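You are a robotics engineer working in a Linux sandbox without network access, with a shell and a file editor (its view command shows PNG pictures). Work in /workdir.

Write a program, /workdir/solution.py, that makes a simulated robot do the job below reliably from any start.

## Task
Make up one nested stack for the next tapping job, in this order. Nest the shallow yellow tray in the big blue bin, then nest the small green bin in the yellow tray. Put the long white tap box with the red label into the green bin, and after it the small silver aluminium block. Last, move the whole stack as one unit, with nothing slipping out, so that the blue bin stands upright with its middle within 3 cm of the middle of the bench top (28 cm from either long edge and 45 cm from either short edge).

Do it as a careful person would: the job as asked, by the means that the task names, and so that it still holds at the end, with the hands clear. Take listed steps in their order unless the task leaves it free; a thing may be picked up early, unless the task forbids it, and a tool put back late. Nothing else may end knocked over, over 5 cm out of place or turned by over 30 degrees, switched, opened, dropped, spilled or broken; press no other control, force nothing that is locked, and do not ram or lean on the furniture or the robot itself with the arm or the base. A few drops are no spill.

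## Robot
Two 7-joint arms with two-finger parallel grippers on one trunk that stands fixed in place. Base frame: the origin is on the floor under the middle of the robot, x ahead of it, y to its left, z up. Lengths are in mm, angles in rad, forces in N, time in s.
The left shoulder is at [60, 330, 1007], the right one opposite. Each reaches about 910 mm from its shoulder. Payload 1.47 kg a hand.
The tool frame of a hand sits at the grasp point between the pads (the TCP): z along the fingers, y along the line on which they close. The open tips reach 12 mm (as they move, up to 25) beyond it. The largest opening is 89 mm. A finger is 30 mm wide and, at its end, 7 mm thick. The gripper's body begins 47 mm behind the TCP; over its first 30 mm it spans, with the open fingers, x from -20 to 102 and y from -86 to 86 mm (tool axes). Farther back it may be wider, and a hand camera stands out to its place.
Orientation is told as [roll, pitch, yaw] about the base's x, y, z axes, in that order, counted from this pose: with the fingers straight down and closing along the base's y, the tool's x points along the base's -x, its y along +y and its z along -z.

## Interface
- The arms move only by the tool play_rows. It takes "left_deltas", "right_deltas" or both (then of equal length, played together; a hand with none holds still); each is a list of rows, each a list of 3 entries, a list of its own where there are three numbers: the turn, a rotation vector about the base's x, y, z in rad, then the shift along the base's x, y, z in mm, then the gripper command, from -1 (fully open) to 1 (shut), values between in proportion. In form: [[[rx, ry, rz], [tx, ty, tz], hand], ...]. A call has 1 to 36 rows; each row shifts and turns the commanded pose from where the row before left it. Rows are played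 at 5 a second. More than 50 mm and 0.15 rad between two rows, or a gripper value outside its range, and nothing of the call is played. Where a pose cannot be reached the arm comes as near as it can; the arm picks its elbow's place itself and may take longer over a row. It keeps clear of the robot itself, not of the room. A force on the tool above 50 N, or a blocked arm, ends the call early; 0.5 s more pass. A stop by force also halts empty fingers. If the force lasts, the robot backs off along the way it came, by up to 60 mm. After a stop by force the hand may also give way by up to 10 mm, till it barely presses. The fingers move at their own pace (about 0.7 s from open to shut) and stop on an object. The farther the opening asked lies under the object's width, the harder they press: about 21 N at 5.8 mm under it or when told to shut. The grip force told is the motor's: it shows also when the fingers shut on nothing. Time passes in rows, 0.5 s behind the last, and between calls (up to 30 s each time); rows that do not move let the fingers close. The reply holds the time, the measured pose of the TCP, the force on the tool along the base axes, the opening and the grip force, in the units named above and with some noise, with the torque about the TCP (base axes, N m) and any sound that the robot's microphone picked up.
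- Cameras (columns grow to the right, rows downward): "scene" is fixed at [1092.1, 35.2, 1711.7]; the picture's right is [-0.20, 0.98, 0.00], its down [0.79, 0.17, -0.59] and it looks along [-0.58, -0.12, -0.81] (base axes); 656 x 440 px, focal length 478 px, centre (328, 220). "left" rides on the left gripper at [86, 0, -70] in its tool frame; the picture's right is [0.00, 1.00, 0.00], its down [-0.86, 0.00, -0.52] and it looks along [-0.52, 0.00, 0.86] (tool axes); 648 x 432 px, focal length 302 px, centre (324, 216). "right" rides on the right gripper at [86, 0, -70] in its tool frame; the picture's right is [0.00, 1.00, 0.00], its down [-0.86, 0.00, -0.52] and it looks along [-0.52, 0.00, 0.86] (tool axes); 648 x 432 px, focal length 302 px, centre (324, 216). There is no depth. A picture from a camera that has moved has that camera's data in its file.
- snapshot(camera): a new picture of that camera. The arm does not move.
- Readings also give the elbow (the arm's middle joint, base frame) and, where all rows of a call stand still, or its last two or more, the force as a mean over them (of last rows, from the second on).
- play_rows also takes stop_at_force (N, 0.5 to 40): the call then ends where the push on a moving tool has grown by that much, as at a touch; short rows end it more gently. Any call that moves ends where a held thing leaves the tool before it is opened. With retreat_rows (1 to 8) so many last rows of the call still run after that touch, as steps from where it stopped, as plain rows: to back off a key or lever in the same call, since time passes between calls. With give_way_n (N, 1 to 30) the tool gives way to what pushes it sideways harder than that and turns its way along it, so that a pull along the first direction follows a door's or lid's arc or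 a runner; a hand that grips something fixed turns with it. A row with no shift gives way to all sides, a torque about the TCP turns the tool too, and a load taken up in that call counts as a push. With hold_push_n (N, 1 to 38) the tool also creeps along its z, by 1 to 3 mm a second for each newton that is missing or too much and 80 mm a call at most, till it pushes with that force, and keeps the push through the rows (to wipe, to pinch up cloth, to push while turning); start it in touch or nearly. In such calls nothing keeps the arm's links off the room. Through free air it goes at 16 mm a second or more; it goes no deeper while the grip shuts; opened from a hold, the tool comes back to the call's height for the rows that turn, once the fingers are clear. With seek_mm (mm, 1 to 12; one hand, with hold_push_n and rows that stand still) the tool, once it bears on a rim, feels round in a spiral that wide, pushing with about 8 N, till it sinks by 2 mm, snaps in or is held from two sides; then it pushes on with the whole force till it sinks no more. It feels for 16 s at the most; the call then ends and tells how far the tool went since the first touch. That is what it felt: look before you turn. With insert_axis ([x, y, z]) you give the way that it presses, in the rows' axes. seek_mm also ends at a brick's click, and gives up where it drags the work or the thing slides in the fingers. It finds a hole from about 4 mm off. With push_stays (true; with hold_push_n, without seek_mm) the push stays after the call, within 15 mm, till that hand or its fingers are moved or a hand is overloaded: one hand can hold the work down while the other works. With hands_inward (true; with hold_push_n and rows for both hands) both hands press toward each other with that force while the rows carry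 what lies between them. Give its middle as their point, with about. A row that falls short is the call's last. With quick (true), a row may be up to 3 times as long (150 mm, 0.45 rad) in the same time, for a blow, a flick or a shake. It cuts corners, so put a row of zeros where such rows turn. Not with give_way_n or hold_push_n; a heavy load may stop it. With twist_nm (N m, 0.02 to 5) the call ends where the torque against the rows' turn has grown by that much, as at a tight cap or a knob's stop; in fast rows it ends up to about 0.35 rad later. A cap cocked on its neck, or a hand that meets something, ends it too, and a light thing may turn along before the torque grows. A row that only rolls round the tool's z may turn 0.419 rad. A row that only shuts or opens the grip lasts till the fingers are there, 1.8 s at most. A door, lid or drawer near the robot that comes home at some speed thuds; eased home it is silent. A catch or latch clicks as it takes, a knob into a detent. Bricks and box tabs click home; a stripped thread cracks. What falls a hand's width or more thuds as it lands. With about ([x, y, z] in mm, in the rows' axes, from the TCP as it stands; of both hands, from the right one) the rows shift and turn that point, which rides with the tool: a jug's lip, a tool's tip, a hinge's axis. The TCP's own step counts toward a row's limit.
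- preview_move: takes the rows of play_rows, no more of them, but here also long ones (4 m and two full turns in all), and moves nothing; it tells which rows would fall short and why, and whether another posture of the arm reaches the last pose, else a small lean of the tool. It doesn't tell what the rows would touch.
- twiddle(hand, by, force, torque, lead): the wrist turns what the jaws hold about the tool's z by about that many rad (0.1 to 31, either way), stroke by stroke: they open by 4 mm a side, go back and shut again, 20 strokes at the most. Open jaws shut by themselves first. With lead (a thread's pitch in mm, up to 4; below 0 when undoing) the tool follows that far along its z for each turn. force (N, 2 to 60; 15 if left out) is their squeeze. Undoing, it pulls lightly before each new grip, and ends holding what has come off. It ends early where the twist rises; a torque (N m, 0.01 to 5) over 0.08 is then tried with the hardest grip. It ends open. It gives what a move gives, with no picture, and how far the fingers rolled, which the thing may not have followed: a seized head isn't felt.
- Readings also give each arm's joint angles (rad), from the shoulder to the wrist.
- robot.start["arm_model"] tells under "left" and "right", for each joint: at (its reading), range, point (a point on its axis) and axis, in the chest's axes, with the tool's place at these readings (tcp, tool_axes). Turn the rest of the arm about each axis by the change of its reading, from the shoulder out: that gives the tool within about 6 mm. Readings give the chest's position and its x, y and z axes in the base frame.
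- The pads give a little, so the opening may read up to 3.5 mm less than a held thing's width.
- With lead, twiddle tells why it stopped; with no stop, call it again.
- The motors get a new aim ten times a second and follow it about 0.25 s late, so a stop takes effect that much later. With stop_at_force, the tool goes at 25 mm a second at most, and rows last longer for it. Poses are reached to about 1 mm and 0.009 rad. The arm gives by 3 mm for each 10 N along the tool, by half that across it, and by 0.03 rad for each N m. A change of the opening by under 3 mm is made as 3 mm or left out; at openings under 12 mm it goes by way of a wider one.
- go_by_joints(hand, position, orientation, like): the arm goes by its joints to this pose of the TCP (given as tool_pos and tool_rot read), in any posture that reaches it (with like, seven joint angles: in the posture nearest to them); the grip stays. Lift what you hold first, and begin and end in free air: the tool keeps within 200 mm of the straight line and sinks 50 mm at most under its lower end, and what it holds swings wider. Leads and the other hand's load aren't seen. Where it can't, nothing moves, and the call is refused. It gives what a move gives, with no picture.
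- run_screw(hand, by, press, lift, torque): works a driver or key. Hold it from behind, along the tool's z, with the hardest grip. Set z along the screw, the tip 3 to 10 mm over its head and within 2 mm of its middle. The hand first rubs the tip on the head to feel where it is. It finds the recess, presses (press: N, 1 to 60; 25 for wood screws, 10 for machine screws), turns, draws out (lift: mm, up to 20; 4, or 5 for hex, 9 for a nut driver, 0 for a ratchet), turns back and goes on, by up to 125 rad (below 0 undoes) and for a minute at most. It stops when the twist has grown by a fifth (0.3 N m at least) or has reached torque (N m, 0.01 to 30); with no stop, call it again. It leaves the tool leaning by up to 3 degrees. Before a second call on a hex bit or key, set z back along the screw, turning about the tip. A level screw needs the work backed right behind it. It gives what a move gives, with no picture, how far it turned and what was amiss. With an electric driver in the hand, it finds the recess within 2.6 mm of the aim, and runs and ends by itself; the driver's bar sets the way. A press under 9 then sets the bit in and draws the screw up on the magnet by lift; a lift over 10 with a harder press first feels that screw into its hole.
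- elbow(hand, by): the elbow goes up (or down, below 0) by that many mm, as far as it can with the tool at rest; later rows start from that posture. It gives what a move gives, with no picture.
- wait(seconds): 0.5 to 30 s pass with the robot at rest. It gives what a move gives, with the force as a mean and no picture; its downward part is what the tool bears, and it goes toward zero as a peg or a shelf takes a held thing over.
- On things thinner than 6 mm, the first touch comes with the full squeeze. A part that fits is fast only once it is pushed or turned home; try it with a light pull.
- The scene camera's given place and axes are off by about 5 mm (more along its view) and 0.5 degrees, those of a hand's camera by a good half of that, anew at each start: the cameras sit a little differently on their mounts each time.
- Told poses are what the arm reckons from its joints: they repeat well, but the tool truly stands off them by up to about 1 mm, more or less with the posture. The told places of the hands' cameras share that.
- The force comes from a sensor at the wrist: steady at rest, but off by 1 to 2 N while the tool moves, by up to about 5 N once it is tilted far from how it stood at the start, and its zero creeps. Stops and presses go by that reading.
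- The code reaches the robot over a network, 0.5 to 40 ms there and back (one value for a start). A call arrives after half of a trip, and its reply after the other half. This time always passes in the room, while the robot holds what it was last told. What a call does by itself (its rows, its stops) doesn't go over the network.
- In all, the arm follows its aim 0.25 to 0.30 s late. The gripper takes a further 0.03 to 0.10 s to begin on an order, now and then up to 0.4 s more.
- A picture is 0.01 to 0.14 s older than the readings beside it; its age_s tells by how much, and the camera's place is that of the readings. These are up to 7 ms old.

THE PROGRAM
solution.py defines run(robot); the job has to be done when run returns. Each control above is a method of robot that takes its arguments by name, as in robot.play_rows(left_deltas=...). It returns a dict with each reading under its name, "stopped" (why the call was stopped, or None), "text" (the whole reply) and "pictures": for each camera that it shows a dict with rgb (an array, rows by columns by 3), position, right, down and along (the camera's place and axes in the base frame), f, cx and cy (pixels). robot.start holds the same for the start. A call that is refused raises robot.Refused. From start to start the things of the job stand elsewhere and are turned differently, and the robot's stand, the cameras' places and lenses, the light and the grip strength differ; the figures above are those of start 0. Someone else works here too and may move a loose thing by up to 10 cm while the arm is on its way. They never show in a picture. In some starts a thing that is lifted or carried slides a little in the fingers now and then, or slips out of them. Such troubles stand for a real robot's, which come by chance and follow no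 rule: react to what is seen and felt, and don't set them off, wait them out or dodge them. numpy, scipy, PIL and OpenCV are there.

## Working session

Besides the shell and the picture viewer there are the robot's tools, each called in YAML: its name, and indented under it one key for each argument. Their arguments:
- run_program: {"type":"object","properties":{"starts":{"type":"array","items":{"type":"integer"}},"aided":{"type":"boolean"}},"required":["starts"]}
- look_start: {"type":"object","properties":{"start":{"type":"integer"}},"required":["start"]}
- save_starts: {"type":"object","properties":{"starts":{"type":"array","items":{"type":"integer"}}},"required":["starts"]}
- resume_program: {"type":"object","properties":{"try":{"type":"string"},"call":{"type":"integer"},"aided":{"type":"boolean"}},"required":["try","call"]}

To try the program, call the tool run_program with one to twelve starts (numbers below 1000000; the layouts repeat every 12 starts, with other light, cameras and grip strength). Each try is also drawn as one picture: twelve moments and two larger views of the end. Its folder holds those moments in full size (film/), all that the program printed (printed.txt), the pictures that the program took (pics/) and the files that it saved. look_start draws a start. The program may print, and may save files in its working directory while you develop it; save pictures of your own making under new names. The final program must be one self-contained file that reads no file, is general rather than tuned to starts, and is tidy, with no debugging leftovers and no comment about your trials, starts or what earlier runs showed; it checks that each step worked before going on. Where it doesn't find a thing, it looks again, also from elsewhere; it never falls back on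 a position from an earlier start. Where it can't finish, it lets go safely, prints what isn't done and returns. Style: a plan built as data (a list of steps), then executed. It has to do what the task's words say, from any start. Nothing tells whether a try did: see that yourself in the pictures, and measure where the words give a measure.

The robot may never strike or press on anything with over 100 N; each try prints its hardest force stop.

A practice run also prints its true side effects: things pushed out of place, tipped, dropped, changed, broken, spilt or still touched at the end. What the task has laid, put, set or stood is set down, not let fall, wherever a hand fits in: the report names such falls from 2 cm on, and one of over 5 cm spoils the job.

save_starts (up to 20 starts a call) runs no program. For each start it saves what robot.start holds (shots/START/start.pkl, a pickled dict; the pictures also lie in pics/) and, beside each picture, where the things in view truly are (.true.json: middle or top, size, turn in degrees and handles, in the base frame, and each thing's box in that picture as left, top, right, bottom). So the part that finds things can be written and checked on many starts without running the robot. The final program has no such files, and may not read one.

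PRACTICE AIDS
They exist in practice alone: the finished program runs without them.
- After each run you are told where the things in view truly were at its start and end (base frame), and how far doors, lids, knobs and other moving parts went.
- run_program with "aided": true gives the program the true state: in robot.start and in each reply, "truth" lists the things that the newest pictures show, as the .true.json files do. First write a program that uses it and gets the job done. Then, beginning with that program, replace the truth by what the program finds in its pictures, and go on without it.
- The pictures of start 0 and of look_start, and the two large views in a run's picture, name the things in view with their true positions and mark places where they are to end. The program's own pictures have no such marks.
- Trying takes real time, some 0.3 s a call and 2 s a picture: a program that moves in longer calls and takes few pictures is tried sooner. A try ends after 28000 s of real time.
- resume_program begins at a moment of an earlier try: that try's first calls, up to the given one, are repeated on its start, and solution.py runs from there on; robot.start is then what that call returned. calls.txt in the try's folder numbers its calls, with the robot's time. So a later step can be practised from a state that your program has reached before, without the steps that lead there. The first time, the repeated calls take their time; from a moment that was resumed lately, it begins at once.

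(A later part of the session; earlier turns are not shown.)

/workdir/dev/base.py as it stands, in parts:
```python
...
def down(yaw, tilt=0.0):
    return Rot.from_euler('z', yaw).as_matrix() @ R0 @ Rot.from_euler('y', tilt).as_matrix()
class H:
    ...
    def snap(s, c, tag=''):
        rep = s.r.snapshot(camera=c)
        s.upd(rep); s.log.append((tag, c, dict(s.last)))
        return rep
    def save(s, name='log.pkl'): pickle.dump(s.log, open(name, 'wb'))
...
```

run_program:
  starts: [0]
  aided: true

```text
start 0: the program ran to its end; ended at 180 s after 118 calls; force stops 0; side effects: none; picture: runs/004_start0/film.png
truly, at the start (base frame, mm): nut tray middle [673.0, -171.0, 796.0], turned 73.0 degrees; parts bin middle [444.0, 248.0, 816.0], turned 90.0 degrees; pass bin middle [400.0, -140.0, 806.0], turned 90.0 degrees; yellow nut tray top [673.0, -171.0, 780.0], turned 73.0 degrees; tap box middle [262.0, -84.0, 787.0], turned 133.0 degrees; aluminium test block middle [676.0, -4.0, 788.0], turned 132.0 degrees; first spare bench top top [490.0, -110.0, 776.0], turned 90.0 degrees; tape measure middle [280.0, -490.0, 809.0], turned 0.0 degrees
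truly, at the end (base frame, mm): nut tray middle [673.0, -171.0, 796.0], turned 73.0 degrees; parts bin middle [445.0, 211.0, 816.0], turned 90.0 degrees; pass bin middle [400.0, -140.0, 806.0], turned 90.0 degrees; yellow nut tray top [673.0, -171.0, 780.0], turned 73.0 degrees; tap box middle [262.0, -85.0, 787.0], turned 133.0 degrees; aluminium test block middle [676.0, -4.0, 788.0], turned 132.0 degrees; first spare bench top top [490.0, -110.0, 776.0], turned 90.0 degrees; tape measure middle [280.0, -490.0, 809.0], turned 0.0 degrees; first spare bench right drawer middle [620.0, 106.0, 602.0], slid to 0.0 (shut 0.0, open 380.0)
truly, parts that move: first spare bench right drawer slides from 0 (shut) to 380 (open) mm: 0 at the start, 0 to 0 on the way, 0 at the end; first spare bench left drawer slides from 0 (shut) to 380 (open) mm: 0 at the start, 0 to 0 on the way, 0 at the end; first spare bench right door latch turns from 0 (shut) to 90 (open) degrees: 0 at the start, 0 to 0 on the way, 0 at the end; first spare bench left door latch turns from 0 (shut) to 90 (open) degrees: 0 at the start, 0 to 0 on the way, 0 at the end
None
soft [262.6, -83.9, 806.1] w 30.0 ff 5.5 F [0.0, 0.3, 0.3] ([262.0, -84.0, 787.0], 133.0, 0, [776.0, 798.0])
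shut [262.6, -83.8, 806.1] w 30.0 ff 20.1 F [0.2, -0.3, -0.1] ([262.0, -84.0, 787.0], 133.0, 0, [776.0, 798.0])
up [261.7, -83.5, 845.5] w 30.0 ff 20.6 F [0.4, 0.1, -1.3] ([261.0, -83.0, 826.0], 133.0, 0, [815.0, 837.0])
set [262.4, -84.5, 805.9] w 30.0 ff 20.1 F [-0.2, 0.8, 0.3] ([262.0, -85.0, 787.0], 133.0, 0, [776.0, 798.0])
None
soft [676.3, -4.3, 806.1] w 70.0 ff 19.9 F [0.1, -0.2, 2.2] ([676.0, -4.0, 789.0], 132.0, 0, [776.0, 801.0])
shut [676.3, -4.3, 806.0] w 70.0 ff 20.5 F [-0.2, 0.0, 3.1] ([676.0, -4.0, 789.0], 132.0, 0, [776.0, 801.0])
up [675.5, -3.5, 845.4] w 70.0 ff 20.4 F [0.3, 0.4, -2.4] ([676.0, -3.0, 828.0], 132.0, 0, [815.0, 840.0])
set [676.0, -3.9, 806.3] w 70.0 ff 20.0 F [0.2, 0.6, -1.9] ([676.0, -4.0, 789.0], 132.0, 0, [776.0, 801.0])
yaw 3.14 side -1 depth 7.5 gap 6.2 [445.0, 241.0, 816.0] 90.0 [0.1, 1.3, 1.2] False
yaw 3.14 side 1 depth 15.5 gap 11.7 [444.0, 252.0, 816.0] 90.0 [0.3, 0.2, 0.4] False
yaw 3.14 side -1 depth 24.2 gap 12.7 [444.0, 239.0, 816.0] 90.0 [0.2, 0.3, 0.2] False
yaw 3.14 side 1 depth 32.4 gap 11.8 [444.0, 251.0, 816.0] 90.0 [0.0, 0.2, -0.1] False
yaw 3.14 side -1 depth 39.9 gap 12.4 [444.0, 239.0, 816.0] 90.0 [0.2, 0.8, -0.1] False
yaw 3.14 side 1 depth 44.9 gap 15.3 [445.0, 245.0, 816.0] 90.0 [0.3, -1.0, 2.6] False
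yaw 3.14 side -1 depth 50.7 gap 21.7 [445.0, 233.0, 816.0] 90.0 [0.2, 1.9, 3.4] False
yaw 3.14 side 1 depth 56.5 gap 28.7 [445.0, 252.0, 816.0] 90.0 [-0.1, -0.8, 3.4] False
yaw 3.14 side -1 depth 62.8 gap 49.6 [445.0, 212.0, 816.0] 90.0 [-0.7, 2.6, 5.6] False
yaw 1.57 side -1 depth 19.7 gap 14.3 [444.0, 198.0, 816.0] 90.0 [-0.2, 0.5, -0.1] False
yaw 1.57 side 1 depth 19.8 gap 14.0 [444.0, 212.0, 816.0] 90.0 [0.0, 0.2, 0.0] False
yaw 1.57 side -1 depth 45.5 gap 14.1 [444.0, 208.0, 816.0] 90.0 [0.2, 0.4, 0.1] False
yaw 1.57 side 1 depth 44.3 gap 14.5 [444.0, 212.0, 816.0] 90.0 [0.2, 0.0, 0.2] False
yaw 1.57 side -1 depth 62.1 gap 14.0 [444.0, 207.0, 816.0] 90.0 [-0.3, 0.4, 0.4] False
yaw 1.57 side 1 depth 61.9 gap 14.6 [444.0, 211.0, 816.0] 90.0 [0.1, 0.1, -0.1] False
floor [444.1, 200.1, 803.5] w 0.0 ff 14.9 F [-0.2, 0.9, 0.1] ([444.0, 211.0, 816.0], 90.0, 0, [776.0, 856.0])
bench [559.4, 50.5, 809.5] w 0.0 ff 17.0 F [0.3, -0.1, 0.2] ([445.0, 211.0, 816.0], 90.0, 0, [776.0, 856.0])
```

```bash
cd /workdir && cut -c1-170 runs/004_start0/printed.txt
```

```text
None
soft [262.6, -83.9, 806.1] w 30.0 ff 5.5 F [0.0, 0.3, 0.3] ([262.0, -84.0, 787.0], 133.0, 0, [776.0, 798.0])
shut [262.6, -83.8, 806.1] w 30.0 ff 20.1 F [0.2, -0.3, -0.1] ([262.0, -84.0, 787.0], 133.0, 0, [776.0, 798.0])
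up [261.7, -83.5, 845.5] w 30.0 ff 20.6 F [0.4, 0.1, -1.3] ([261.0, -83.0, 826.0], 133.0, 0, [815.0, 837.0])
set [262.4, -84.5, 805.9] w 30.0 ff 20.1 F [-0.2, 0.8, 0.3] ([262.0, -85.0, 787.0], 133.0, 0, [776.0, 798.0])
None
soft [676.3, -4.3, 806.1] w 70.0 ff 19.9 F [0.1, -0.2, 2.2] ([676.0, -4.0, 789.0], 132.0, 0, [776.0, 801.0])
shut [676.3, -4.3, 806.0] w 70.0 ff 20.5 F [-0.2, 0.0, 3.1] ([676.0, -4.0, 789.0], 132.0, 0, [776.0, 801.0])
up [675.5, -3.5, 845.4] w 70.0 ff 20.4 F [0.3, 0.4, -2.4] ([676.0, -3.0, 828.0], 132.0, 0, [815.0, 840.0])
set [676.0, -3.9, 806.3] w 70.0 ff 20.0 F [0.2, 0.6, -1.9] ([676.0, -4.0, 789.0], 132.0, 0, [776.0, 801.0])
yaw 3.14 side -1 depth 7.5 gap 6.2 [445.0, 241.0, 816.0] 90.0 [0.1, 1.3, 1.2] False
yaw 3.14 side 1 depth 15.5 gap 11.7 [444.0, 252.0, 816.0] 90.0 [0.3, 0.2, 0.4] False
yaw 3.14 side -1 depth 24.2 gap 12.7 [444.0, 239.0, 816.0] 90.0 [0.2, 0.3, 0.2] False
yaw 3.14 side 1 depth 32.4 gap 11.8 [444.0, 251.0, 816.0] 90.0 [0.0, 0.2, -0.1] False
yaw 3.14 side -1 depth 39.9 gap 12.4 [444.0, 239.0, 816.0] 90.0 [0.2, 0.8, -0.1] False
yaw 3.14 side 1 depth 44.9 gap 15.3 [445.0, 245.0, 816.0] 90.0 [0.3, -1.0, 2.6] False
yaw 3.14 side -1 depth 50.7 gap 21.7 [445.0, 233.0, 816.0] 90.0 [0.2, 1.9, 3.4] False
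yaw 3.14 side 1 depth 56.5 gap 28.7 [445.0, 252.0, 816.0] 90.0 [-0.1, -0.8, 3.4] False
yaw 3.14 side -1 depth 62.8 gap 49.6 [445.0, 212.0, 816.0] 90.0 [-0.7, 2.6, 5.6] False
yaw 1.57 side -1 depth 19.7 gap 14.3 [444.0, 198.0, 816.0] 90.0 [-0.2, 0.5, -0.1] False
yaw 1.57 side 1 depth 19.8 gap 14.0 [444.0, 212.0, 816.0] 90.0 [0.0, 0.2, 0.0] False
yaw 1.57 side -1 depth 45.5 gap 14.1 [444.0, 208.0, 816.0] 90.0 [0.2, 0.4, 0.1] False
yaw 1.57 side 1 depth 44.3 gap 14.5 [444.0, 212.0, 816.0] 90.0 [0.2, 0.0, 0.2] False
yaw 1.57 side -1 depth 62.1 gap 14.0 [444.0, 207.0, 816.0] 90.0 [-0.3, 0.4, 0.4] False
yaw 1.57 side 1 depth 61.9 gap 14.6 [444.0, 211.0, 816.0] 90.0 [0.1, 0.1, -0.1] False
floor [444.1, 200.1, 803.5] w 0.0 ff 14.9 F [-0.2, 0.9, 0.1] ([444.0, 211.0, 816.0], 90.0, 0, [776.0, 856.0])
bench [559.4, 50.5, 809.5] w 0.0 ff 17.0 F [0.3, -0.1, 0.2] ([445.0, 211.0, 816.0], 90.0, 0, [776.0, 856.0])
```

```bash
mkdir -p /workdir/src && cd /workdir/src && cat > a_geometry.py <<'EOF'
"""Nest the tray, the green bin, the tap box and the block in the blue bin, then centre the stack.

Things are found by fitting boxes of known size to the hand cameras' pictures. Every grasp is
chosen by its reach and clearance, and every step is checked by eye before the next one begins.
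Lengths are in mm; a pose is a 4 x 4 matrix in the base frame; a thing's origin is its middle.
"""
import itertools
from collections import namedtuple
from functools import cached_property

import cv2
import numpy as np
from scipy.spatial.transform import Rotation

PLAN = [
    {"do": "put", "thing": "yellow tray", "into": "blue bin"},
    {"do": "put", "thing": "green bin", "into": "yellow tray"},
    {"do": "put", "thing": "tap box", "into": "green bin"},
    {"do": "make_room", "thing": "tap box", "into": "green bin"},
    {"do": "put", "thing": "aluminium block", "into": "green bin"},
    {"do": "centre_stack", "thing": "blue bin"},
]

# Length, width and height; for open bins the thickness of walls and floor; the colour to look for.
THINGS = {
    "blue bin": {"size": (292, 192, 80), "wall": 4, "colour": "blue"},
    "yellow tray": {"size": (192, 132, 40), "wall": 4, "colour": "yellow"},
    "green bin": {"size": (152, 112, 60), "wall": 4, "colour": "green"},
    "tap box": {"size": (100, 30, 22), "colour": "red"},
    "aluminium block": {"size": (70, 50, 25), "colour": "black"},
}
BENCH_SIZE = (900, 560)
BENCH_HEIGHT = 776.0
FULL_OPENING = 88.9
HOVER = 165.0       # height of a travelling hand over the bench
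HEADROOM = 18.0     # kept under a carried thing
CLEARANCE = 3.5     # kept between the hand and what it is not to touch
ATTEMPTS = 8

UP = np.array([0.0, 0.0, 1.0])
FINGERS_DOWN = np.diag([-1.0, 1.0, -1.0, 1.0])


class Trouble(Exception):
    """Something went otherwise than planned; the step is begun again from what is then seen."""


# ---------------------------------------------------------------- geometry

def pose_of(position=(0, 0, 0), rotation=None):
    pose = np.eye(4)
    pose[:3, 3] = position
    if rotation is not None:
        pose[:3, :3] = rotation
    return pose


def shift(x=0.0, y=0.0, z=0.0):
    return pose_of((x, y, z))


def turn(axis, degrees):
    i, j = {"x": (1, 2), "y": (2, 0), "z": (0, 1)}[axis]
    pose = np.eye(4)
    pose[i, i] = pose[j, j] = np.cos(np.radians(degrees))
    pose[j, i] = np.sin(np.radians(degrees))
    pose[i, j] = -pose[j, i]
    return pose


def at_height(pose, z):
    return shift(z=z - pose[2, 3]) @ pose


def inverse(pose):
    return pose_of(-pose[:3, 3] @ pose[:3, :3], pose[:3, :3].T)


def transform(pose, points):
    return points @ pose[:3, :3].T + pose[:3, 3]


def spin(vector):
    return Rotation.from_rotvec(vector).as_matrix()


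def rotation_between(a, b):
    return Rotation.from_matrix(b[:3, :3] @ a[:3, :3].T).as_rotvec()


def distance(a, b):
    return np.linalg.norm(a[:3, 3] - b[:3, 3])


def degrees_between(a, b):
    return np.degrees(np.linalg.norm(rotation_between(a, b)))


def heading(pose):
    return np.degrees(np.arctan2(pose[1, 0], pose[0, 0]))


def wrap(angle):
    return (angle + np.pi) % (2 * np.pi) - np.pi


def line(start, goal, step=40.0, axis=UP, extra_turns=0):
    """Poses from start to goal, evenly spaced; the turn about the axis may go the long way round."""
    x, y, z, w = Rotation.from_rotvec(rotation_between(start, goal)).as_quat()
    twist = wrap(2 * np.arctan2(np.dot((x, y, z), axis), w)) + 2 * np.pi * extra_turns
    swing = rotation_between(pose_of(rotation=spin(twist * axis)) @ start, goal)
    count = int(max(1, np.ceil(distance(start, goal) / step),
                    np.ceil(np.hypot(twist, np.linalg.norm(swing)) / 0.12)))
    share = np.linspace(0, 1, count + 1)[1:, None]
    poses = np.tile(np.eye(4), (count, 1, 1))
    poses[:, :3, :3] = spin(share * swing) @ spin(share * twist * axis) @ start[:3, :3]
    poses[:, :3, 3] = start[:3, 3] + share * (goal[:3, 3] - start[:3, 3])
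    return list(poses)


class Boxes(namedtuple("Boxes", "poses halves")):
    """A set of oriented boxes."""

    SIGNS = np.array(list(itertools.product((-1.0, 1.0), repeat=3)))

    @classmethod
    def spanning(cls, ranges):
        ranges = np.array(ranges, float)
        return cls(np.array([pose_of(middle) for middle in ranges.mean(axis=2)]),
                   np.abs(ranges[..., 1] - ranges[..., 0]) / 2)

    @classmethod
    def union(cls, sets):
        return cls(*(np.concatenate(parts) for parts in zip(*sets)))

    def placed(self, pose):
        return Boxes(pose @ self.poses, self.halves)

    def corners(self):
        local = self.SIGNS * self.halves[:, None]
        return local @ self.poses[:, :3, :3].swapaxes(1, 2) + self.poses[:, None, :3, 3]

    def gap(self, other):
        """The least separation from the other set, below zero where they overlap."""
        a, b = np.broadcast_arrays(self.poses[:, None, :3, :3].swapaxes(2, 3),
                                   other.poses[None, :, :3, :3].swapaxes(2, 3))
        crossed = np.cross(a[:, :, :, None], b[:, :, None, :]).reshape(*a.shape[:2], 9, 3)
        axes = np.concatenate([a, b, crossed], axis=2)
        length = np.linalg.norm(axes, axis=3)
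        offset = other.poses[None, :, :3, 3] - self.poses[:, None, :3, 3]
        apart = (np.abs(axes @ offset[..., None])
                 - np.abs(axes @ a.swapaxes(2, 3)) @ self.halves[:, None, :, None]
                 - np.abs(axes @ b.swapaxes(2, 3)) @ other.halves[None, :, :, None])[..., 0]
        return np.where(length > 1e-3, apart / np.maximum(length, 1e-3), -np.inf).max(axis=2).min()


def tip_depth(opening):
    """How far the fingertips reach beyond the TCP; they swing on links 55 mm long."""
    return np.sqrt(55.0 ** 2 - (opening / 2 - 9.0) ** 2) - 30.3


def finger_boxes(opening):
    pad, tip = opening / 2, tip_depth(opening)
    return Boxes.spanning([((-15, 15), (side * pad, side * (pad + thick)), (tip - high, tip - low))
                           for side in (-1, 1)
                           for low, high, thick in ((0, 14, 6.5), (14, 43, 12.5), (43, 50, 21), (50, 57, 30))])


def hand_boxes(opening):
    wide = min(50 + 0.46 * opening, 86)
    body = Boxes.spanning([((-18, 18), (-wide, wide), (-77, tip_depth(opening) - 57)),
                           ((0, 102), (-45, 45), (-110, -50)),
                           ((-60, 45), (-70, 70), (-260, -77))])
    return Boxes.union([finger_boxes(opening), body])


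class Thing:
    """A box or an open bin of known size, and where it is believed to be."""

    def __init__(self, name, size, colour, wall=0):
        self.name, self.colour, self.wall = name, colour, wall
        self.half = np.array(size) / 2
        self.pose = None
        self.holder = None
        x, y, z = self.half
        self.hull = Boxes.spanning([((-x, x), (-y, y), (-z, z))])
        self.body = self.hull if not wall else Boxes.spanning(
            [((-x, x), (-y, y), (-z, wall - z))]
            + [((side * x, side * (x - wall)), (-y, y), (-z, z)) for side in (-1, 1)]
            + [((-x, x), (side * y, side * (y - wall)), (-z, z)) for side in (-1, 1)])

    def boxes(self):
        return self.body.placed(self.pose)

    def rise(self, pose):
        """The height of the middle over the lowest corner."""
        return np.abs(pose[2, :3]) @ self.half

    def top(self):
        return self.pose[2, 3] + self.rise(self.pose)

    def floor(self):
        return self.pose[2, 3] - self.half[2] + self.wall

    def tilt(self):
        """Degrees from standing upright (a bin) or from lying flat (a box)."""
        upness = self.pose[2, 2] if self.wall else abs(self.pose[2, 2])
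        return np.degrees(np.arccos(min(1.0, upness)))

    def covers(self, point):
        return np.all(np.abs(transform(inverse(self.pose), point)[:2]) < self.half[:2])

    def lies_in(self, other):
        """Whether this rests on the other's floor, within its walls."""
        corners = transform(inverse(other.pose), self.hull.placed(self.pose).corners()[0])
        return (np.all(np.abs(corners[:, :2]) < other.half[:2] + 1) and self.tilt() < 4
                and abs(self.pose[2, 3] - self.half[2] - other.floor()) < 5)


EOF
cat > b_arm.py <<'EOF'
# ---------------------------------------------------------------- arms

class Arm:
    """One arm: what it can reach, and its moves."""

    def __init__(self, robot, side, readings):
        self.robot, self.side, self.readings = robot, side, readings
        self.outward = 1 if side == "left" else -1
        self.opening = FULL_OPENING
        self.held = None
        self.grasp = None
        self.camera_error = np.eye(4)
        model = robot.start["arm_model"][side]
        joints, along = np.array(model["point"]), np.array(model["tool_axes"])[:, 2]
        self.shoulder = np.array(readings["chest position"]) + joints[0]
        self.span = np.linalg.norm(joints[3] - joints[1]) + np.linalg.norm(joints[4] - joints[3])
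        self.hand_length = (model["tcp"] - joints[5]) @ along
        self.wrist_offset = np.linalg.norm(np.cross(model["tcp"] - joints[5], along))

    @property
    def pose(self):
        rotation = Rotation.from_euler("xyz", self.readings[self.side + "_tool_rot"]).as_matrix()
        return pose_of(self.readings[self.side + "_tool_pos"], rotation) @ FINGERS_DOWN

    @property
    def width(self):
        return self.readings[self.side + "_grip_width"]

    def posture(self, poses):
        """For each pose: the length left before the arm is straight, and the wrist's roll (0 to 2 pi)."""
        poses = np.reshape(poses, (-1, 4, 4))
        local = np.einsum("nji,nj->ni", poses[:, :3, :3], self.shoulder - poses[:, :3, 3])
        stretch = np.hypot(np.hypot(local[:, 0], local[:, 1]) - self.wrist_offset, local[:, 2] + self.hand_length)
        return self.span - stretch, np.arctan2(local[:, 1], local[:, 0]) % (2 * np.pi)

    def reaches(self, poses, spare=14.0, roll_margin=0.3):
        slack, roll = self.posture(poses)
        radius = np.linalg.norm(np.reshape(poses, (-1, 4, 4))[:, :2, 3] - self.shoulder[:2], axis=1)
        return (spare < slack.min() and slack.max() < self.span - 170 and radius.min() > 260
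                and np.abs(np.unwrap(roll) - np.pi).max() < np.pi - roll_margin)

    def route(self, start, goal, step, axis, roll=None):
        """The line to the goal that turns the way round which the wrist's last joint allows."""
        def roll_at_end(path):
            rolls = np.unwrap(self.posture([start] + path)[1])
            return rolls[-1] + (0 if roll is None else 2 * np.pi * np.round((roll - rolls[0]) / (2 * np.pi)))
        return min((line(start, goal, step, axis, turns) for turns in (0, -1, 1)),
                   key=lambda path: abs(roll_at_end(path) - np.pi))

    def rows(self, path):
        command = float(np.clip(1 - 2 * self.opening / FULL_OPENING, -1, 1))
        return [[rotation_between(a, b).tolist(), (b[:3, 3] - a[:3, 3]).tolist(), command]
                for a, b in zip([self.pose] + path, path)]

    def move(self, goal, step=40.0, touch=None):
        """Go straight to the goal, keeping a held thing level. Tells whether a touch ended the move."""
        roll = np.pi + self.outward * self.readings[self.side + "_joint angles"][6]
        axis = UP if self.held else self.pose[:3, 2]
        return play({self: self.route(self.pose, goal, step, axis, roll)}, touch)

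    def settle(self, goal, step=40.0):
        """Move, and take out what the arm has fallen short by."""
        self.move(goal, step)
        if distance(self.pose, goal) > 0.8 or degrees_between(self.pose, goal) > 0.4:
            self.move(goal)

    def rise(self, z):
        """Go straight up to this height, drawing in toward the shoulder if the reach asks for it."""
        if self.pose[2, 3] > z - 3:
            return
        inward = (self.shoulder - self.pose[:3, 3]) * (1, 1, 0)
        inward /= np.linalg.norm(inward)
        goals = [pose_of(back * inward) @ at_height(self.pose, z) for back in range(0, 100, 10)]
        self.move(next((goal for goal in goals if self.posture(goal)[0][0] > 6), goals[-1]), step=30)

    def grip(self, opening):
        self.opening = opening
        play({self: [self.pose]})


def play(paths, touch=None):
    """Play equally long paths on one or both arms. Tells whether a touch of this force ended them."""
    lead = next(iter(paths))
    rows = {arm.side + "_deltas": arm.rows(path) for arm, path in paths.items()}
    options = {"stop_at_force": touch} if touch else {}
    for first in range(0, len(paths[lead]), 36):
        try:
            reply = lead.robot.play_rows(**{key: part[first:first + 36] for key, part in rows.items()}, **options)
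        except lead.robot.Refused as refusal:
            raise Trouble(f"a move was refused: {refusal}") from refusal
        lead.readings.update(reply)
        if reply["stopped"]:
            if touch and "as much as was asked" in reply["stopped"]:
                return True
            raise Trouble(reply["stopped"])
    for arm, path in paths.items():
        if distance(arm.pose, path[-1]) > 12:
            raise Trouble(f"the {arm.side} hand fell short")
    return False


EOF
cat > d_planner.py <<'EOF'
# ---------------------------------------------------------------- choosing grasps and places

# A grasp: the tool's pose in the thing's frame before the fingers shut (approach) and after (hold).
Grasp = namedtuple("Grasp", "cost approach hold width opening")
Place = namedtuple("Place", "cost pose")
Transfer = namedtuple("Transfer", "arm grasp place")

LEANS = (0, -10, 10, -20, 20, -30, 30, -40, 40)


def wall_grasps(thing, depth=20.0, sides=(0, 90, 180, 270)):
    """Pinches of a bin's walls; the hand may lean in the plane of the wall."""
    for side, along, flip, lean in itertools.product(sides, (0, -22, 22), (0, 180), LEANS):
        out = thing.half[1 if side % 180 == 0 else 0] - thing.wall / 2
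        pose = (turn("z", side) @ shift(along, out, thing.half[2] - depth) @ turn("z", flip) @ FINGERS_DOWN
                @ turn("y", lean) @ shift(z=-tip_depth(thing.wall)))
        for opening in (30, 18):
            cost = abs(lean) / 10 + abs(along) / 15 + out / 60 + (opening < 30)
            yield Grasp(cost, pose, pose, thing.wall, opening)


def box_grasps(thing):
    """Grasps across a solid box; a light, narrow one may also be taken with the hand rolled aside."""
    up = int(np.argmax(np.abs(thing.pose[2, :3])))
    z = np.eye(3)[up] * np.sign(thing.pose[2, up])
    for across, flip in itertools.product([axis for axis in range(3) if axis != up], (1, -1)):
        width, length = 2 * thing.half[across], 2 * thing.half[3 - up - across]
        if width > FULL_OPENING - 12:
            continue
        y = np.eye(3)[across] * flip
        underside = pose_of(-z * thing.half[up], np.column_stack([np.cross(y, z), y, z]))
        slides = (0, -0.2 * length, 0.2 * length)
        rolls = (0, -12, 12, -22, 22) if width < 40 else (0,)
        for along, lean, roll, play_room in itertools.product(slides, LEANS, rolls, (19, 11)):
            opening = min(width + play_room, FULL_OPENING)
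            corner = 15 * np.sin(np.radians(abs(lean)))
            tips = max(9.0, 2 * thing.half[up] - 22, 4.5 + corner)
            hand = FINGERS_DOWN @ turn("y", lean) @ shift(z=-tip_depth(width))
            if roll:
                tips = 5.0 + corner
            raised = (opening / 2 + 6.5) * np.sin(np.radians(abs(roll)))
            approach = underside @ shift(along, 0, tips + raised) @ turn("x", roll) @ hand
            hold = underside @ shift(along, 0, tips + 0.35 * raised) @ hand
            cost = abs(lean) / 10 + abs(along) / 15 + abs(roll) / 4 + (play_room < 19)
            if tips + raised < 2 * thing.half[up] - 5:
                yield Grasp(cost, approach, hold, width, opening)


def standoff(tool, thing):
    """The pose from which the hand goes straight in, its tips just above the thing."""
    back = (thing.top() + 12 - (tool @ shift(z=25))[2, 3]) / max(-tool[2, 2], 0.5)
    return tool @ shift(z=-back)


def release_opening(grasp):
    return grasp.width + 8


class Planner:
    """Chooses hand, grasp and place so that all is in reach and the hand stays clear."""

    def __init__(self, arms, things, bench):
        self.arms, self.things, self.bench = arms, things, bench

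    def obstacles(self, without=None):
        return Boxes.union([self.bench.boxes()] + [thing.boxes() for thing in self.things.values()
                                                   if thing is not without and thing.pose is not None])

    def hover(self, tool):
        return at_height(tool, max(self.bench.top() + HOVER, tool[2, 3]))

    def carried(self, thing, pose):
        """The pose raised until the thing passes over everything else."""
        highest = max(other.top() for other in self.things.values() if other is not thing and other.pose is not None)
        return at_height(pose, max(highest + HEADROOM + thing.rise(pose), pose[2, 3] + HEADROOM))

    def can_take(self, arm, thing, grasp):
        tool = thing.pose @ grasp.approach
        near = standoff(tool, thing)
        lifted = self.carried(thing, thing.pose) @ grasp.hold
        if tool[2, 2] > -0.6 or not arm.reaches([self.hover(near), near, tool, lifted]):
            return False
        hand, others = hand_boxes(grasp.opening), self.obstacles(without=thing)
        return (all(hand.placed(pose).gap(others) > CLEARANCE for pose in (tool, near))
                and (not thing.wall or hand.placed(tool).gap(thing.boxes()) > CLEARANCE))

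    def can_set(self, arm, thing, grasp, pose, start):
        tool, above = pose @ grasp.hold, self.carried(thing, pose) @ grasp.hold
        if not arm.reaches([above, tool]):
            return False
        hand = hand_boxes(release_opening(grasp)).placed(tool)
        return (hand.gap(self.obstacles(without=thing)) > CLEARANCE
                and arm.reaches(arm.route(start, above, 40, UP), spare=8, roll_margin=0.2))

    def places_in(self, thing, container):
        """Where the thing may stand on the container's floor, lengthwise and clear of what is in it."""
        room = container.half[:2] - container.wall - thing.half[:2]
        contents = [other.boxes() for other in self.things.values()
                    if other is not thing and other.holder is container]
        places = []
        for x, y in itertools.product(np.arange(-30, 31, 10), np.arange(-30, 31, 2 if not thing.wall else 6)):
            local = shift(x, y, container.wall - container.half[2] + thing.half[2])
            margin = min(room[0] - abs(x), room[1] - abs(y))
            if contents:
                margin = min(margin, thing.hull.placed(container.pose @ local).gap(Boxes.union(contents)))
            if margin < min(5.5, room.min()):
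                continue
            if thing.wall:
                cost = abs(x) / 20 + abs(y) / 6
            else:
                cost = abs(x) / 10 + (-margin / 2 if contents else abs(abs(y) - 8) / 4)
            places += [Place(cost, container.pose @ local @ turn("z", flip)) for flip in (0, 180)]
        return sorted(places, key=lambda place: place.cost)[:40]

    def places_on_bench(self, thing):
        """Free spots near the middle of the bench, the handiest for both arms first."""
        others = Boxes.union([other.hull.placed(other.pose) for other in self.things.values()
                              if other is not thing and other.pose is not None])
        between = np.mean([arm.shoulder for arm in self.arms], axis=0) + (400, 0, 0)
        room = np.array([240, self.bench.half[1] - 25]) - np.hypot(*thing.half[:2])
        places = []
        for x, y, yaw in itertools.product(np.linspace(-room[0], room[0], 9), np.linspace(-room[1], room[1], 9),
                                           range(0, 360, 45)):
            pose = self.bench.pose @ shift(x, y, self.bench.half[2] + thing.half[2]) @ turn("z", yaw)
            gap = thing.hull.placed(pose).gap(others)
            if gap > 25:
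                places.append(Place(np.linalg.norm((pose[:3, 3] - between)[:2]) / 100 - min(gap, 90) / 30, pose))
        return sorted(places, key=lambda place: place.cost)

    def transfer(self, thing, places):
        """The cheapest way to bring the thing to one of the places, or None."""
        grasps = sorted(wall_grasps(thing) if thing.wall else box_grasps(thing), key=lambda grasp: grasp.cost)
        best, best_cost = None, np.inf
        for grasp, arm in itertools.product(grasps, self.arms):
            if not places or grasp.cost + places[0].cost >= best_cost:
                break
            if not self.can_take(arm, thing, grasp):
                continue
            start = self.carried(thing, thing.pose) @ grasp.hold
            for place in places:
                if grasp.cost + place.cost >= best_cost:
                    break
                end = place.pose @ grasp.hold
                slack, roll = arm.posture([start, end])
                cost = (grasp.cost + place.cost + abs(roll[1] - roll[0]) / 4
                        + np.maximum(0, 1 - slack / 60).sum() + np.maximum(0, np.abs(roll - np.pi) - 2.4).sum())
                if cost < best_cost and self.can_set(arm, thing, grasp, place.pose, start):
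                    best, best_cost = Transfer(arm, grasp, place.pose), cost
        return best

    def by_way_of_bench(self, thing, places):
        """A move to a free spot on the bench from which one of the places can be served, or None."""
        actual = thing.pose
        for spot in self.places_on_bench(thing)[:60]:
            first = self.transfer(thing, [spot])
            if first:
                thing.pose = spot.pose
                second = self.transfer(thing, places)
                thing.pose = actual
                if second:
                    return first
        return None

    def stack_grasps(self, stack, goal):
        """A pinch for each hand on opposite walls of the stack's bin, in reach all the way, or None."""
        lifted = shift(z=HEADROOM)
        way = [lifted @ stack.pose] + line(lifted @ stack.pose, lifted @ goal) + [goal]
        obstacles = self.obstacles()

        def best(arm, side):
            for grasp in sorted(wall_grasps(stack, 26, (side,)), key=lambda grasp: grasp.cost):
                tool = stack.pose @ grasp.approach
                if (arm.reaches([self.hover(standoff(tool, stack)), tool] + [pose @ grasp.hold for pose in way])
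                        and hand_boxes(grasp.opening).placed(tool).gap(obstacles) > CLEARANCE):
                    return grasp
            return None

        left_side = 270 if stack.pose[1, 0] > 0 else 90
        grasps = {arm: best(arm, left_side if arm.side == "left" else 360 - left_side) for arm in self.arms}
        return grasps if all(grasps.values()) else None


EOF
cat > e_job.py <<'EOF'
# ---------------------------------------------------------------- the job

class Job:
    """The steps of the plan. Each looks first, does what is left to do, and tells whether it holds."""

    def __init__(self, robot):
        readings = dict(robot.start)
        self.arms = [Arm(robot, side, readings) for side in ("left", "right")]
        self.things = {name: Thing(name, **data) for name, data in THINGS.items()}
        self.bench = Thing("bench top", (*BENCH_SIZE, 40), None)
        self.sight = Sight(robot, self.arms, self.things, self.bench)
        self.planner = Planner(self.arms, self.things, self.bench)

    # -- moving about

    def clear(self, arm):
        arm.rise(BENCH_HEIGHT + HOVER)

    def park(self, arm):
        spot = arm.shoulder + (220, 270 * arm.outward, 70)
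        if np.linalg.norm(arm.pose[:3, 3] - spot) > 20:
            self.clear(arm)
            arm.move(pose_of(spot) @ turn("z", 180) @ FINGERS_DOWN)

    def use(self, arm):
        """Get the other arm out of this one's way."""
        for other in self.arms:
            if other is not arm:
                self.park(other)
        self.clear(arm)

    def view_from_above(self, point, height, offset=(0, 0)):
        """Take a picture of a point from this height with the hand that gets there more easily."""
        eye = np.array([point[0] + offset[0], point[1] + offset[1], BENCH_HEIGHT + height])
        options = []
        for arm, yaw, lean, back in itertools.product(self.arms, range(0, 360, 45), (0, 15, 30), (0, 60, 120, 200)):
            tool = turn("z", yaw) @ FINGERS_DOWN @ turn("y", lean)
            sight_line = tool[:3, :3] @ (-0.35, 0, 0.94)
            inward = (arm.shoulder - eye) * (1, 1, 0)
            camera = eye + sight_line / sight_line[2] * (height, height, 0) + back * inward / np.linalg.norm(inward)
            tool = pose_of(camera) @ tool @ shift(-86, 0, 70)
            if arm.reaches(tool):
                effort = distance(arm.pose, tool) / 400 + degrees_between(arm.pose, tool) / 120
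                options.append((back / 20 + abs(lean - 20) / 15 + effort, arm, tool))
        if not options:
            raise Trouble("no hand can look there")
        _, arm, tool = min(options, key=lambda option: option[0])
        self.use(arm)
        arm.opening = FULL_OPENING
        arm.move(tool)
        return self.sight.look(arm)

    # -- finding things

    def survey(self):
        """Look over the whole bench with both hands, and find it and all the things."""
        for heights, places in (((470, 470), (400, 640)), ((520, 400), (330, 720))):
            views = []
            for height, x in zip(heights, places):
                for arm in self.arms:
                    self.clear(arm)
                    camera = (x, -100 + 240 * arm.outward, BENCH_HEIGHT + height)
                    arm.opening = FULL_OPENING
                    arm.move(pose_of(camera) @ turn("z", 180) @ FINGERS_DOWN @ turn("y", 20) @ shift(-86, 0, 70))
                    views.append(self.sight.look(arm))
            if self.sight.take_stock(views):
                return
        raise Trouble("not all things were found")

    def find(self, thing, views=()):
        """Bring the thing's pose up to date: from the given pictures, else from new ones."""
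        if views and self.sight.locate(thing, views):
            return
        views = []
        for height, offset in ((330, (0, 0)), (330, (-90, 90)), (330, (-90, -90))):
            views.append(self.view_from_above(thing.pose[:3, 3], height, offset))
            if self.sight.locate(thing, views):
                return
        self.survey()

    # -- taking and setting down

    def approach(self, thing, grasps):
        """Bring open hands to just above their grasps, checking on the way that the thing is still there."""
        planned = thing.pose
        for stage in ("hover", "near"):
            for arm, grasp in grasps.items():
                near = standoff(thing.pose @ grasp.approach, thing)
                arm.opening = grasp.opening
                arm.move(self.planner.hover(near) if stage == "hover" else near)
            if not self.sight.locate(thing, [self.sight.look(arm) for arm in grasps]):
                raise Trouble(f"the {thing.name} is not where it was")
            if distance(planned, thing.pose) > 10 or degrees_between(planned, thing.pose) > 6:
                raise Trouble(f"the {thing.name} has moved")
        for arm, grasp in grasps.items():
            arm.settle(standoff(thing.pose @ grasp.approach, thing))

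    def take(self, thing, grasps):
        self.approach(thing, grasps)
        for arm, grasp in grasps.items():
            if arm.move(thing.pose @ grasp.approach, step=10, touch=6):
                raise Trouble(f"the fingers met something on their way to the {thing.name}")
        for arm, grasp in grasps.items():
            arm.grip(0)
            if not max(grasp.width - 4, 1.2) < arm.width < grasp.width + 6:
                raise Trouble(f"the fingers did not shut on the {thing.name}")
            arm.held, arm.grasp = thing, grasp

    def let_go(self, arms):
        for arm in arms:
            arm.held = None
            arm.grip(arm.width + 9)
        for arm in arms:
            arm.move(shift(z=30) @ arm.pose, step=10)
            self.clear(arm)

    def carry(self, thing, transfer, container):
        """Take the thing and set it down at the transfer's place, in the container if there is one."""
        arm, planner = transfer.arm, self.planner
        self.use(arm)
        self.take(thing, {arm: transfer.grasp})
        thing.holder = None
        place = transfer.place
        lift = planner.carried(thing, thing.pose)[2, 3] - thing.pose[2, 3]
        arm.move(shift(z=lift) @ arm.pose, step=20)
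        for _ in range(5):
            arm.settle(planner.carried(thing, place) @ arm.grasp.hold, step=25)
            view = self.sight.look(arm)
            self.sight.check_hold(arm, view)
            if container:
                before = container.pose
                if not self.sight.locate(container, [view]):
                    raise Trouble(f"the {container.name} is not where it was")
                place = container.pose @ inverse(before) @ place
            above = planner.carried(thing, place) @ arm.grasp.hold
            if distance(arm.pose, above) < 6 and degrees_between(arm.pose, above) < 3:
                break
        arm.settle(above)
        goal = place @ arm.grasp.hold
        arm.move(shift(z=-4) @ goal, step=10, touch=5)
        if arm.pose[2, 3] > goal[2, 3] + 6:
            arm.move(above, step=15)
            raise Trouble(f"the {thing.name} met something on its way down")
        thing.pose, thing.holder = place, container
        self.let_go([arm])
        return self.sight.look(arm)

    def recover(self):
        """After trouble: set down whatever is still held, and get the hands clear."""
        for arm in self.arms:
            if arm.held:
                arm.held.pose = arm.pose @ inverse(arm.grasp.hold)
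                if arm.width > 1:
                    arm.move(at_height(arm.pose, BENCH_HEIGHT + 20), step=10, touch=5)
                    arm.held.pose = arm.pose @ inverse(arm.grasp.hold)
                self.let_go([arm])
            elif arm.opening == 0:
                arm.grip(arm.width + 12)
            self.clear(arm)

    # -- the steps

    def put(self, thing, into):
        if thing.lies_in(into):
            thing.holder = into
            return True
        places = self.planner.places_in(thing, into)
        transfer = self.planner.transfer(thing, places)
        if transfer:
            view = self.carry(thing, transfer, into)
        else:
            transfer = self.planner.by_way_of_bench(thing, places)
            if not transfer:
                raise Trouble(f"no grasp brings the {thing.name} into the {into.name}")
            view = self.carry(thing, transfer, None)
        self.find(into, [view])
        self.find(thing, [view])
        return False

    def make_room(self, thing, into):
        """Slide the thing against the nearer long wall with the shut fingers."""
        local = inverse(into.pose) @ thing.pose
        side = 1 if local[1, 3] > 0 else -1
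        inner = into.half[1] - into.wall
        edge = (side * thing.hull.placed(local).corners()[0][:, 1]).min()
        if edge > inner - 2 * thing.half[1] - 6:
            return True
        obstacles = self.planner.obstacles(without=thing)
        options = []
        for arm, flip, lean, tips in itertools.product(self.arms, (0, 180), LEANS[:5], (10, 13)):
            hand = turn("z", flip) @ FINGERS_DOWN @ turn("y", lean) @ shift(z=-tip_depth(0))
            start, end = (into.pose @ shift(local[0, 3], side * y, into.wall - into.half[2] + tips) @ hand
                          for y in (edge - 6.5 - 5, inner - 2 * thing.half[1] - 6.5 - 1))
            if (arm.reaches([self.planner.hover(start), start, end])
                    and all(hand_boxes(0).placed(pose).gap(obstacles) > CLEARANCE for pose in (start, end))):
                effort = distance(arm.pose, start) / 200 + degrees_between(arm.pose, start) / 90
                options.append((effort + abs(lean) / 10 + tips / 3, arm, start, end))
        if not options:
            raise Trouble(f"no hand gets beside the {thing.name}")
        _, arm, start, end = min(options, key=lambda option: option[0])
        self.use(arm)
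        arm.opening = 0
        arm.settle(self.planner.hover(start))
        arm.settle(at_height(start, into.top() + 45))
        if arm.move(start, step=10, touch=5):
            raise Trouble(f"the fingers met something beside the {thing.name}")
        arm.move(end, step=4, touch=8)
        arm.move(arm.pose @ shift(y=0.25 * (inverse(end) @ start)[1, 3]), step=5)
        self.clear(arm)
        arm.grip(FULL_OPENING)
        thing.pose = into.pose @ shift(local[0, 3], side * (inner - thing.half[1]), local[2, 3])
        view = self.sight.look(arm)
        self.find(into, [view])
        self.find(thing, [view])
        return False

    def centre_stack(self, thing):
        """Carry the stack, just off the bench and by two opposite walls, to the bench's middle."""
        offset = (self.bench.pose[:3, 3] - thing.pose[:3, 3]) * (1, 1, 0)
        if np.linalg.norm(offset) < 10:
            return True
        goal = pose_of(offset) @ thing.pose
        grasps = self.planner.stack_grasps(thing, goal)
        if not grasps:
            raise Trouble(f"the hands do not both reach the {thing.name}")
        for arm in self.arms:
            self.clear(arm)
        self.take(thing, grasps)
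        offset = (self.bench.pose[:3, 3] - thing.pose[:3, 3]) * (1, 1, 0)
        for way, step, touch in ((12 * UP, 4, None), (offset, 15, None), (-13 * UP, 3, 8)):
            play({arm: line(arm.pose, pose_of(way) @ arm.pose, step) for arm in self.arms}, touch)
        self.sight.relocate(thing, pose_of(offset) @ thing.pose)
        self.let_go(self.arms)
        self.find(thing, [self.sight.look(arm) for arm in self.arms])
        return False

    def perform(self, step):
        """Work at one step of the plan until it is seen to hold."""
        things = {key: self.things[name] for key, name in step.items() if key != "do"}
        for _ in range(ATTEMPTS):
            try:
                if getattr(self, step["do"])(**things):
                    return True
            except Trouble as trouble:
                print(f"{describe(step)}: {trouble}")
                self.recover()
                for thing in things.values():
                    self.find(thing)
        return False


def describe(step):
    return " ".join(value.replace("_", " ") if key != "into" else f"in {value}" for key, value in step.items())


def run(robot):
    job = Job(robot)
    job.survey()
    for number, step in enumerate(PLAN):
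        if not job.perform(step):
            print("Not done:", "; ".join(describe(rest) for rest in PLAN[number:]))
            break
    else:
        print("The stack is made up and stands in the middle of the bench.")
    for arm in job.arms:
        job.park(arm)
EOF
cat > ../dev/truth_sight.py <<'EOF'
# ---- dev only: sight from the aid
import pickle
TRUE={'blue bin':'parts bin','yellow tray':'nut tray','green bin':'pass bin','tap box':'tap box','aluminium block':'aluminium test block','bench top':'first spare bench top'}
LOG=[]
class Sight:
    def __init__(s, robot, arms, things, bench):
        s.robot, s.arms, s.things, s.bench = robot, arms, things, bench; s.t={}
    def look(s, arm):
        rep=s.robot.snapshot(camera=arm.side)
        s.now={t['name']:t for t in rep['truth']}; s.t.update(s.now)
        LOG.append(dict(side=arm.side,pic=rep['pictures'][arm.side],tool=arm.pose,width=arm.width,truth=dict(s.t),now=list(s.now),held=arm.held and arm.held.name,t=arm.readings['t']))
        return rep
    def tp(s, thing, near=True):
        t=s.t[TRUE[thing.name]]
        if t['tilt']>1: print('   TILT',thing.name,t)
        P=pose_of(t['centre'])@turn('z',t['yaw'])
        if thing.pose is not None and degrees_between(P,thing.pose)>90: P=P@turn('z',180)
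        return P
    def take_stock(s, views):
        for th in s.things.values(): th.pose=s.tp(th)
        s.bench.pose=pose_of(np.array(s.t[TRUE['bench top']]['top'])-(0,0,20))@turn('z',90)
        return True
    def relocate(s, thing, pose):
        d=pose@inverse(thing.pose)
        for o in s.things.values():
            if o.holder is thing: s.relocate(o,d@o.pose)
        thing.pose=pose
    def locate(s, thing, views):
        if TRUE[thing.name] not in s.now: return False
        P=s.tp(thing)
        if distance(P,thing.pose)>5: print('   moved',thing.name,thing.pose[:3,3].round(),'->',P[:3,3],round(degrees_between(P,thing.pose)),'t',s.arms[0].readings['t'])
        s.relocate(thing,P); return True
    def check_hold(s, arm, view):
        th=arm.held; th.pose=arm.pose@inverse(arm.grasp.hold); P=s.tp(th)
        print('   hold',th.name,(P[:3,3]-th.pose[:3,3]).round(1),round(degrees_between(P,th.pose),1),'w',arm.width)
        d=P[:3,3]-th.pose[:3,3]
        if np.linalg.norm(d)>2.5: arm.grasp=arm.grasp._replace(hold=inverse(pose_of(d)@th.pose)@arm.pose)
EOF
cat > ../dev/tail.py <<'EOF'

# ---- dev only
import time, traceback
_run=run; _carry=Job.carry
def carry(self,thing,tr,container):
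    T=thing.pose@tr.grasp.approach
    print('carry',thing.name,tr.arm.side,'cost %.1f'%tr.grasp.cost,'lean %.0f'%np.degrees(np.arccos(min(1,-T[2,2]))),'to',container and container.name,(inverse(container.pose)@tr.place if container else tr.place)[:2,3].round(),'t',tr.arm.readings['t'])
    return _carry(self,thing,tr,container)
Job.carry=carry
def run(robot):
    t0=time.process_time()
    try: _run(robot)
    except Exception: traceback.print_exc(); print(traceback.format_exc())
    finally:
        pickle.dump(LOG,open('log.pkl','wb')); print('cpu %.0f'%(time.process_time()-t0),'pics',len(LOG))
EOF
cd /workdir && cat src/a_geometry.py src/b_arm.py dev/truth_sight.py src/d_planner.py src/e_job.py dev/tail.py > solution.py && cat > dev/plantest.py <<'EOF'
import sys,json,pickle,time; sys.path.insert(0,'/workdir')
from solution import *
TRUE={'blue bin':'parts bin','yellow tray':'nut tray','green bin':'pass bin','tap box':'tap box','aluminium block':'aluminium test block'}
class R: pass
for i in range(12):
    r=R(); r.start=pickle.load(open(f'/workdir/shots/{i}/start.pkl','rb'))
    T={t['name']:t for t in json.load(open(f'/workdir/shots/{i}/pics/000_scene.true.json'))['things']}
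    j=Job(r); t0=time.time()
    if i==0: a=j.arms[0]; print(a.span,a.hand_length,a.wrist_offset,a.posture(a.pose),j.arms[1].posture(j.arms[1].pose))
    for n,th in j.things.items(): th.pose=pose_of(T[TRUE[n]]['centre'])@turn('z',T[TRUE[n]]['yaw'])
    j.bench.pose=pose_of(np.array(T['first spare bench top']['top'])-(0,0,20))@turn('z',90)
    out=[]
    for st in PLAN:
        th=j.things[st['thing']]
        if st['do']=='put':
            c=j.things[st['into']]; pl=j.planner.places_in(th,c); tr=j.planner.transfer(th,pl)
            if not tr:
                tr=j.planner.by_way_of_bench(th,pl)
                if not tr: out.append('FAIL'); break
                out.append('(via %s %.1f %s)'%(tr.arm.side[0],tr.grasp.cost,tr.place[:2,3].round())); th.pose=tr.place; tr=j.planner.transfer(th,pl)
            A=th.pose@tr.grasp.approach
            out.append('%s c%.1f l%.0f %s'%(tr.arm.side[0],tr.grasp.cost,np.degrees(np.arccos(min(1,-A[2,2]))),(inverse(c.pose)@tr.place)[:2,3].round().astype(int))); th.pose=tr.place; th.holder=c
        elif st['do']=='make_room':
            c=j.things[st['into']]; l=inverse(c.pose)@th.pose; l[1,3]=np.sign(l[1,3])*36; th.pose=c.pose@l
        else:
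            g=j.planner.stack_grasps(th,pose_of((j.bench.pose-th.pose)[:3,3]*(1,1,0))@th.pose); out.append(str(g and [round(float(x.cost),1) for x in g.values()]))
    print(i,' | '.join(out),'%.1fs'%(time.time()-t0))
EOF
python3 dev/plantest.py
```

```text
648.8640906855724 246.75480000000002 76.28129101985624 (array([172.52978909]), array([0.62841006])) (array([164.77899138]), array([0.81945384]))
0 r c1.6 l0 [20  0] | l c0.9 l0 [0 0] | l c0.0 l0 [ 0 -8] | (via r 1.0 [437. -12.]) | l c0.0 l0 [ 0 16] | [2.4, 2.4] 1.9s
1 r c1.6 l0 [20  0] | l c0.9 l0 [0 0] | l c5.5 l22 [ 0 -8] | l c0.0 l0 [ 0 16] | [2.4, 2.4] 0.8s
2 r c1.6 l0 [20  0] | l c0.9 l0 [0 0] | l c0.0 l0 [ 0 -8] | l c0.0 l0 [ 0 16] | [2.4, 2.4] 0.2s
3 r c2.6 l10 [20  0] | l c0.9 l0 [0 0] | l c0.0 l0 [ 0 -8] | FAIL 2.5s
4 r c1.6 l0 [20  0] | l c0.9 l0 [0 0] | l c1.0 l0 [0 8] | l c0.7 l0 [  0 -16] | [2.4, 2.4] 0.2s
5 l c2.6 l10 [-20   0] | l c0.9 l0 [0 0] | l c0.0 l0 [ 0 -8] | (via l 3.0 [434. -12.]) | l c0.0 l0 [ 0 16] | [2.4, 3.4] 0.7s
6 r c1.6 l0 [20  0] | l c0.9 l0 [0 0] | l c1.3 l0 [ 0 -8] | (via l 1.0 [434. -61.]) | l c0.0 l0 [ 0 16] | [2.4, 2.4] 0.5s
7 r c1.6 l0 [20  0] | l c0.9 l0 [0 0] | r c5.5 l22 [ 0 -8] | (via l 2.0 [434. -62.]) | l c0.0 l0 [ 0 16] | [2.4, 2.4] 0.9s
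8 r c1.6 l0 [20  0] | r c0.9 l0 [0 0] | l c0.0 l0 [0 8] | (via l 1.0 [ 434. -160.]) | r c0.0 l0 [  0 -16] | [2.4, 2.4] 1.1s
9 l c1.6 l0 [-20   0] | l c0.9 l0 [0 0] | l c0.0 l0 [ 0 -8] | (via r 1.0 [437. -61.]) | l c0.0 l0 [ 0 16] | [2.4, 2.4] 1.4s
10 r c1.6 l0 [20  0] | l c0.9 l0 [0 0] | l c0.0 l0 [0 8] | (via l 2.0 [378. -12.]) | l c0.0 l0 [  0 -16] | [2.4, 2.4] 0.6s
11 r c1.6 l0 [20  0] | l c0.9 l0 [0 0] | l c0.0 l0 [ 0 -8] | l c0.0 l0 [ 0 16] | [2.4, 2.4] 0.1s
```

```bash
cd /workdir && cp solution.py dev/sol_aided.py && cat dev/base.py > solution.py; cat >> solution.py <<'EOF'
def run(robot):
    h = H(robot)
    h.move('left', [520, 60, 1000], down(np.pi/2)); h.move('left', [520, 60, 1000], down(np.pi*1.0)); h.move('left', [520, 60, 1000], down(np.pi*1.5))
    h.move('right', [520, -350, 1100], down(np.pi/2))
    h.move('right', [520, -130, 1110], down(np.pi/2, -1.02))
    for w in (0, 40, 62, 89):
        h.grip('left', w); h.snap('right','front')
    h.move('left', [480, 60, 1000], down(np.pi*1.0)); h.snap('right','side')
    h.move('left', [520, 120, 1000], down(np.pi*0.5)); h.snap('right','back')
    h.save()
EOF
```

```text
(no output)
```

run_program:
  starts: [0]
  aided: true

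```text
start 0: the program ran to its end; ended at 26 s after 17 calls; force stops 0; side effects: none; picture: runs/005_start0/film.png
truly, at the start (base frame, mm): nut tray middle [673.0, -171.0, 796.0], turned 73.0 degrees; parts bin middle [444.0, 248.0, 816.0], turned 90.0 degrees; pass bin middle [400.0, -140.0, 806.0], turned 90.0 degrees; yellow nut tray top [673.0, -171.0, 780.0], turned 73.0 degrees; tap box middle [262.0, -84.0, 787.0], turned 133.0 degrees; aluminium test block middle [676.0, -4.0, 788.0], turned 132.0 degrees; first spare bench top top [490.0, -110.0, 776.0], turned 90.0 degrees; tape measure middle [280.0, -490.0, 809.0], turned 0.0 degrees
truly, at the end (base frame, mm): nut tray middle [673.0, -171.0, 796.0], turned 73.0 degrees; parts bin middle [444.0, 248.0, 816.0], turned 90.0 degrees; pass bin middle [400.0, -140.0, 806.0], turned 90.0 degrees; yellow nut tray top [673.0, -171.0, 780.0], turned 73.0 degrees; tap box middle [262.0, -84.0, 787.0], turned 133.0 degrees; aluminium test block middle [676.0, -4.0, 788.0], turned 132.0 degrees; first spare bench top top [490.0, -110.0, 776.0], turned 90.0 degrees; first spare bench right drawer middle [620.0, 106.0, 602.0], slid to 0.0 (shut 0.0, open 380.0)
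truly, parts that move: first spare bench right drawer slides from 0 (shut) to 380 (open) mm: 0 at the start, 0 to 0 on the way, 0 at the end
```

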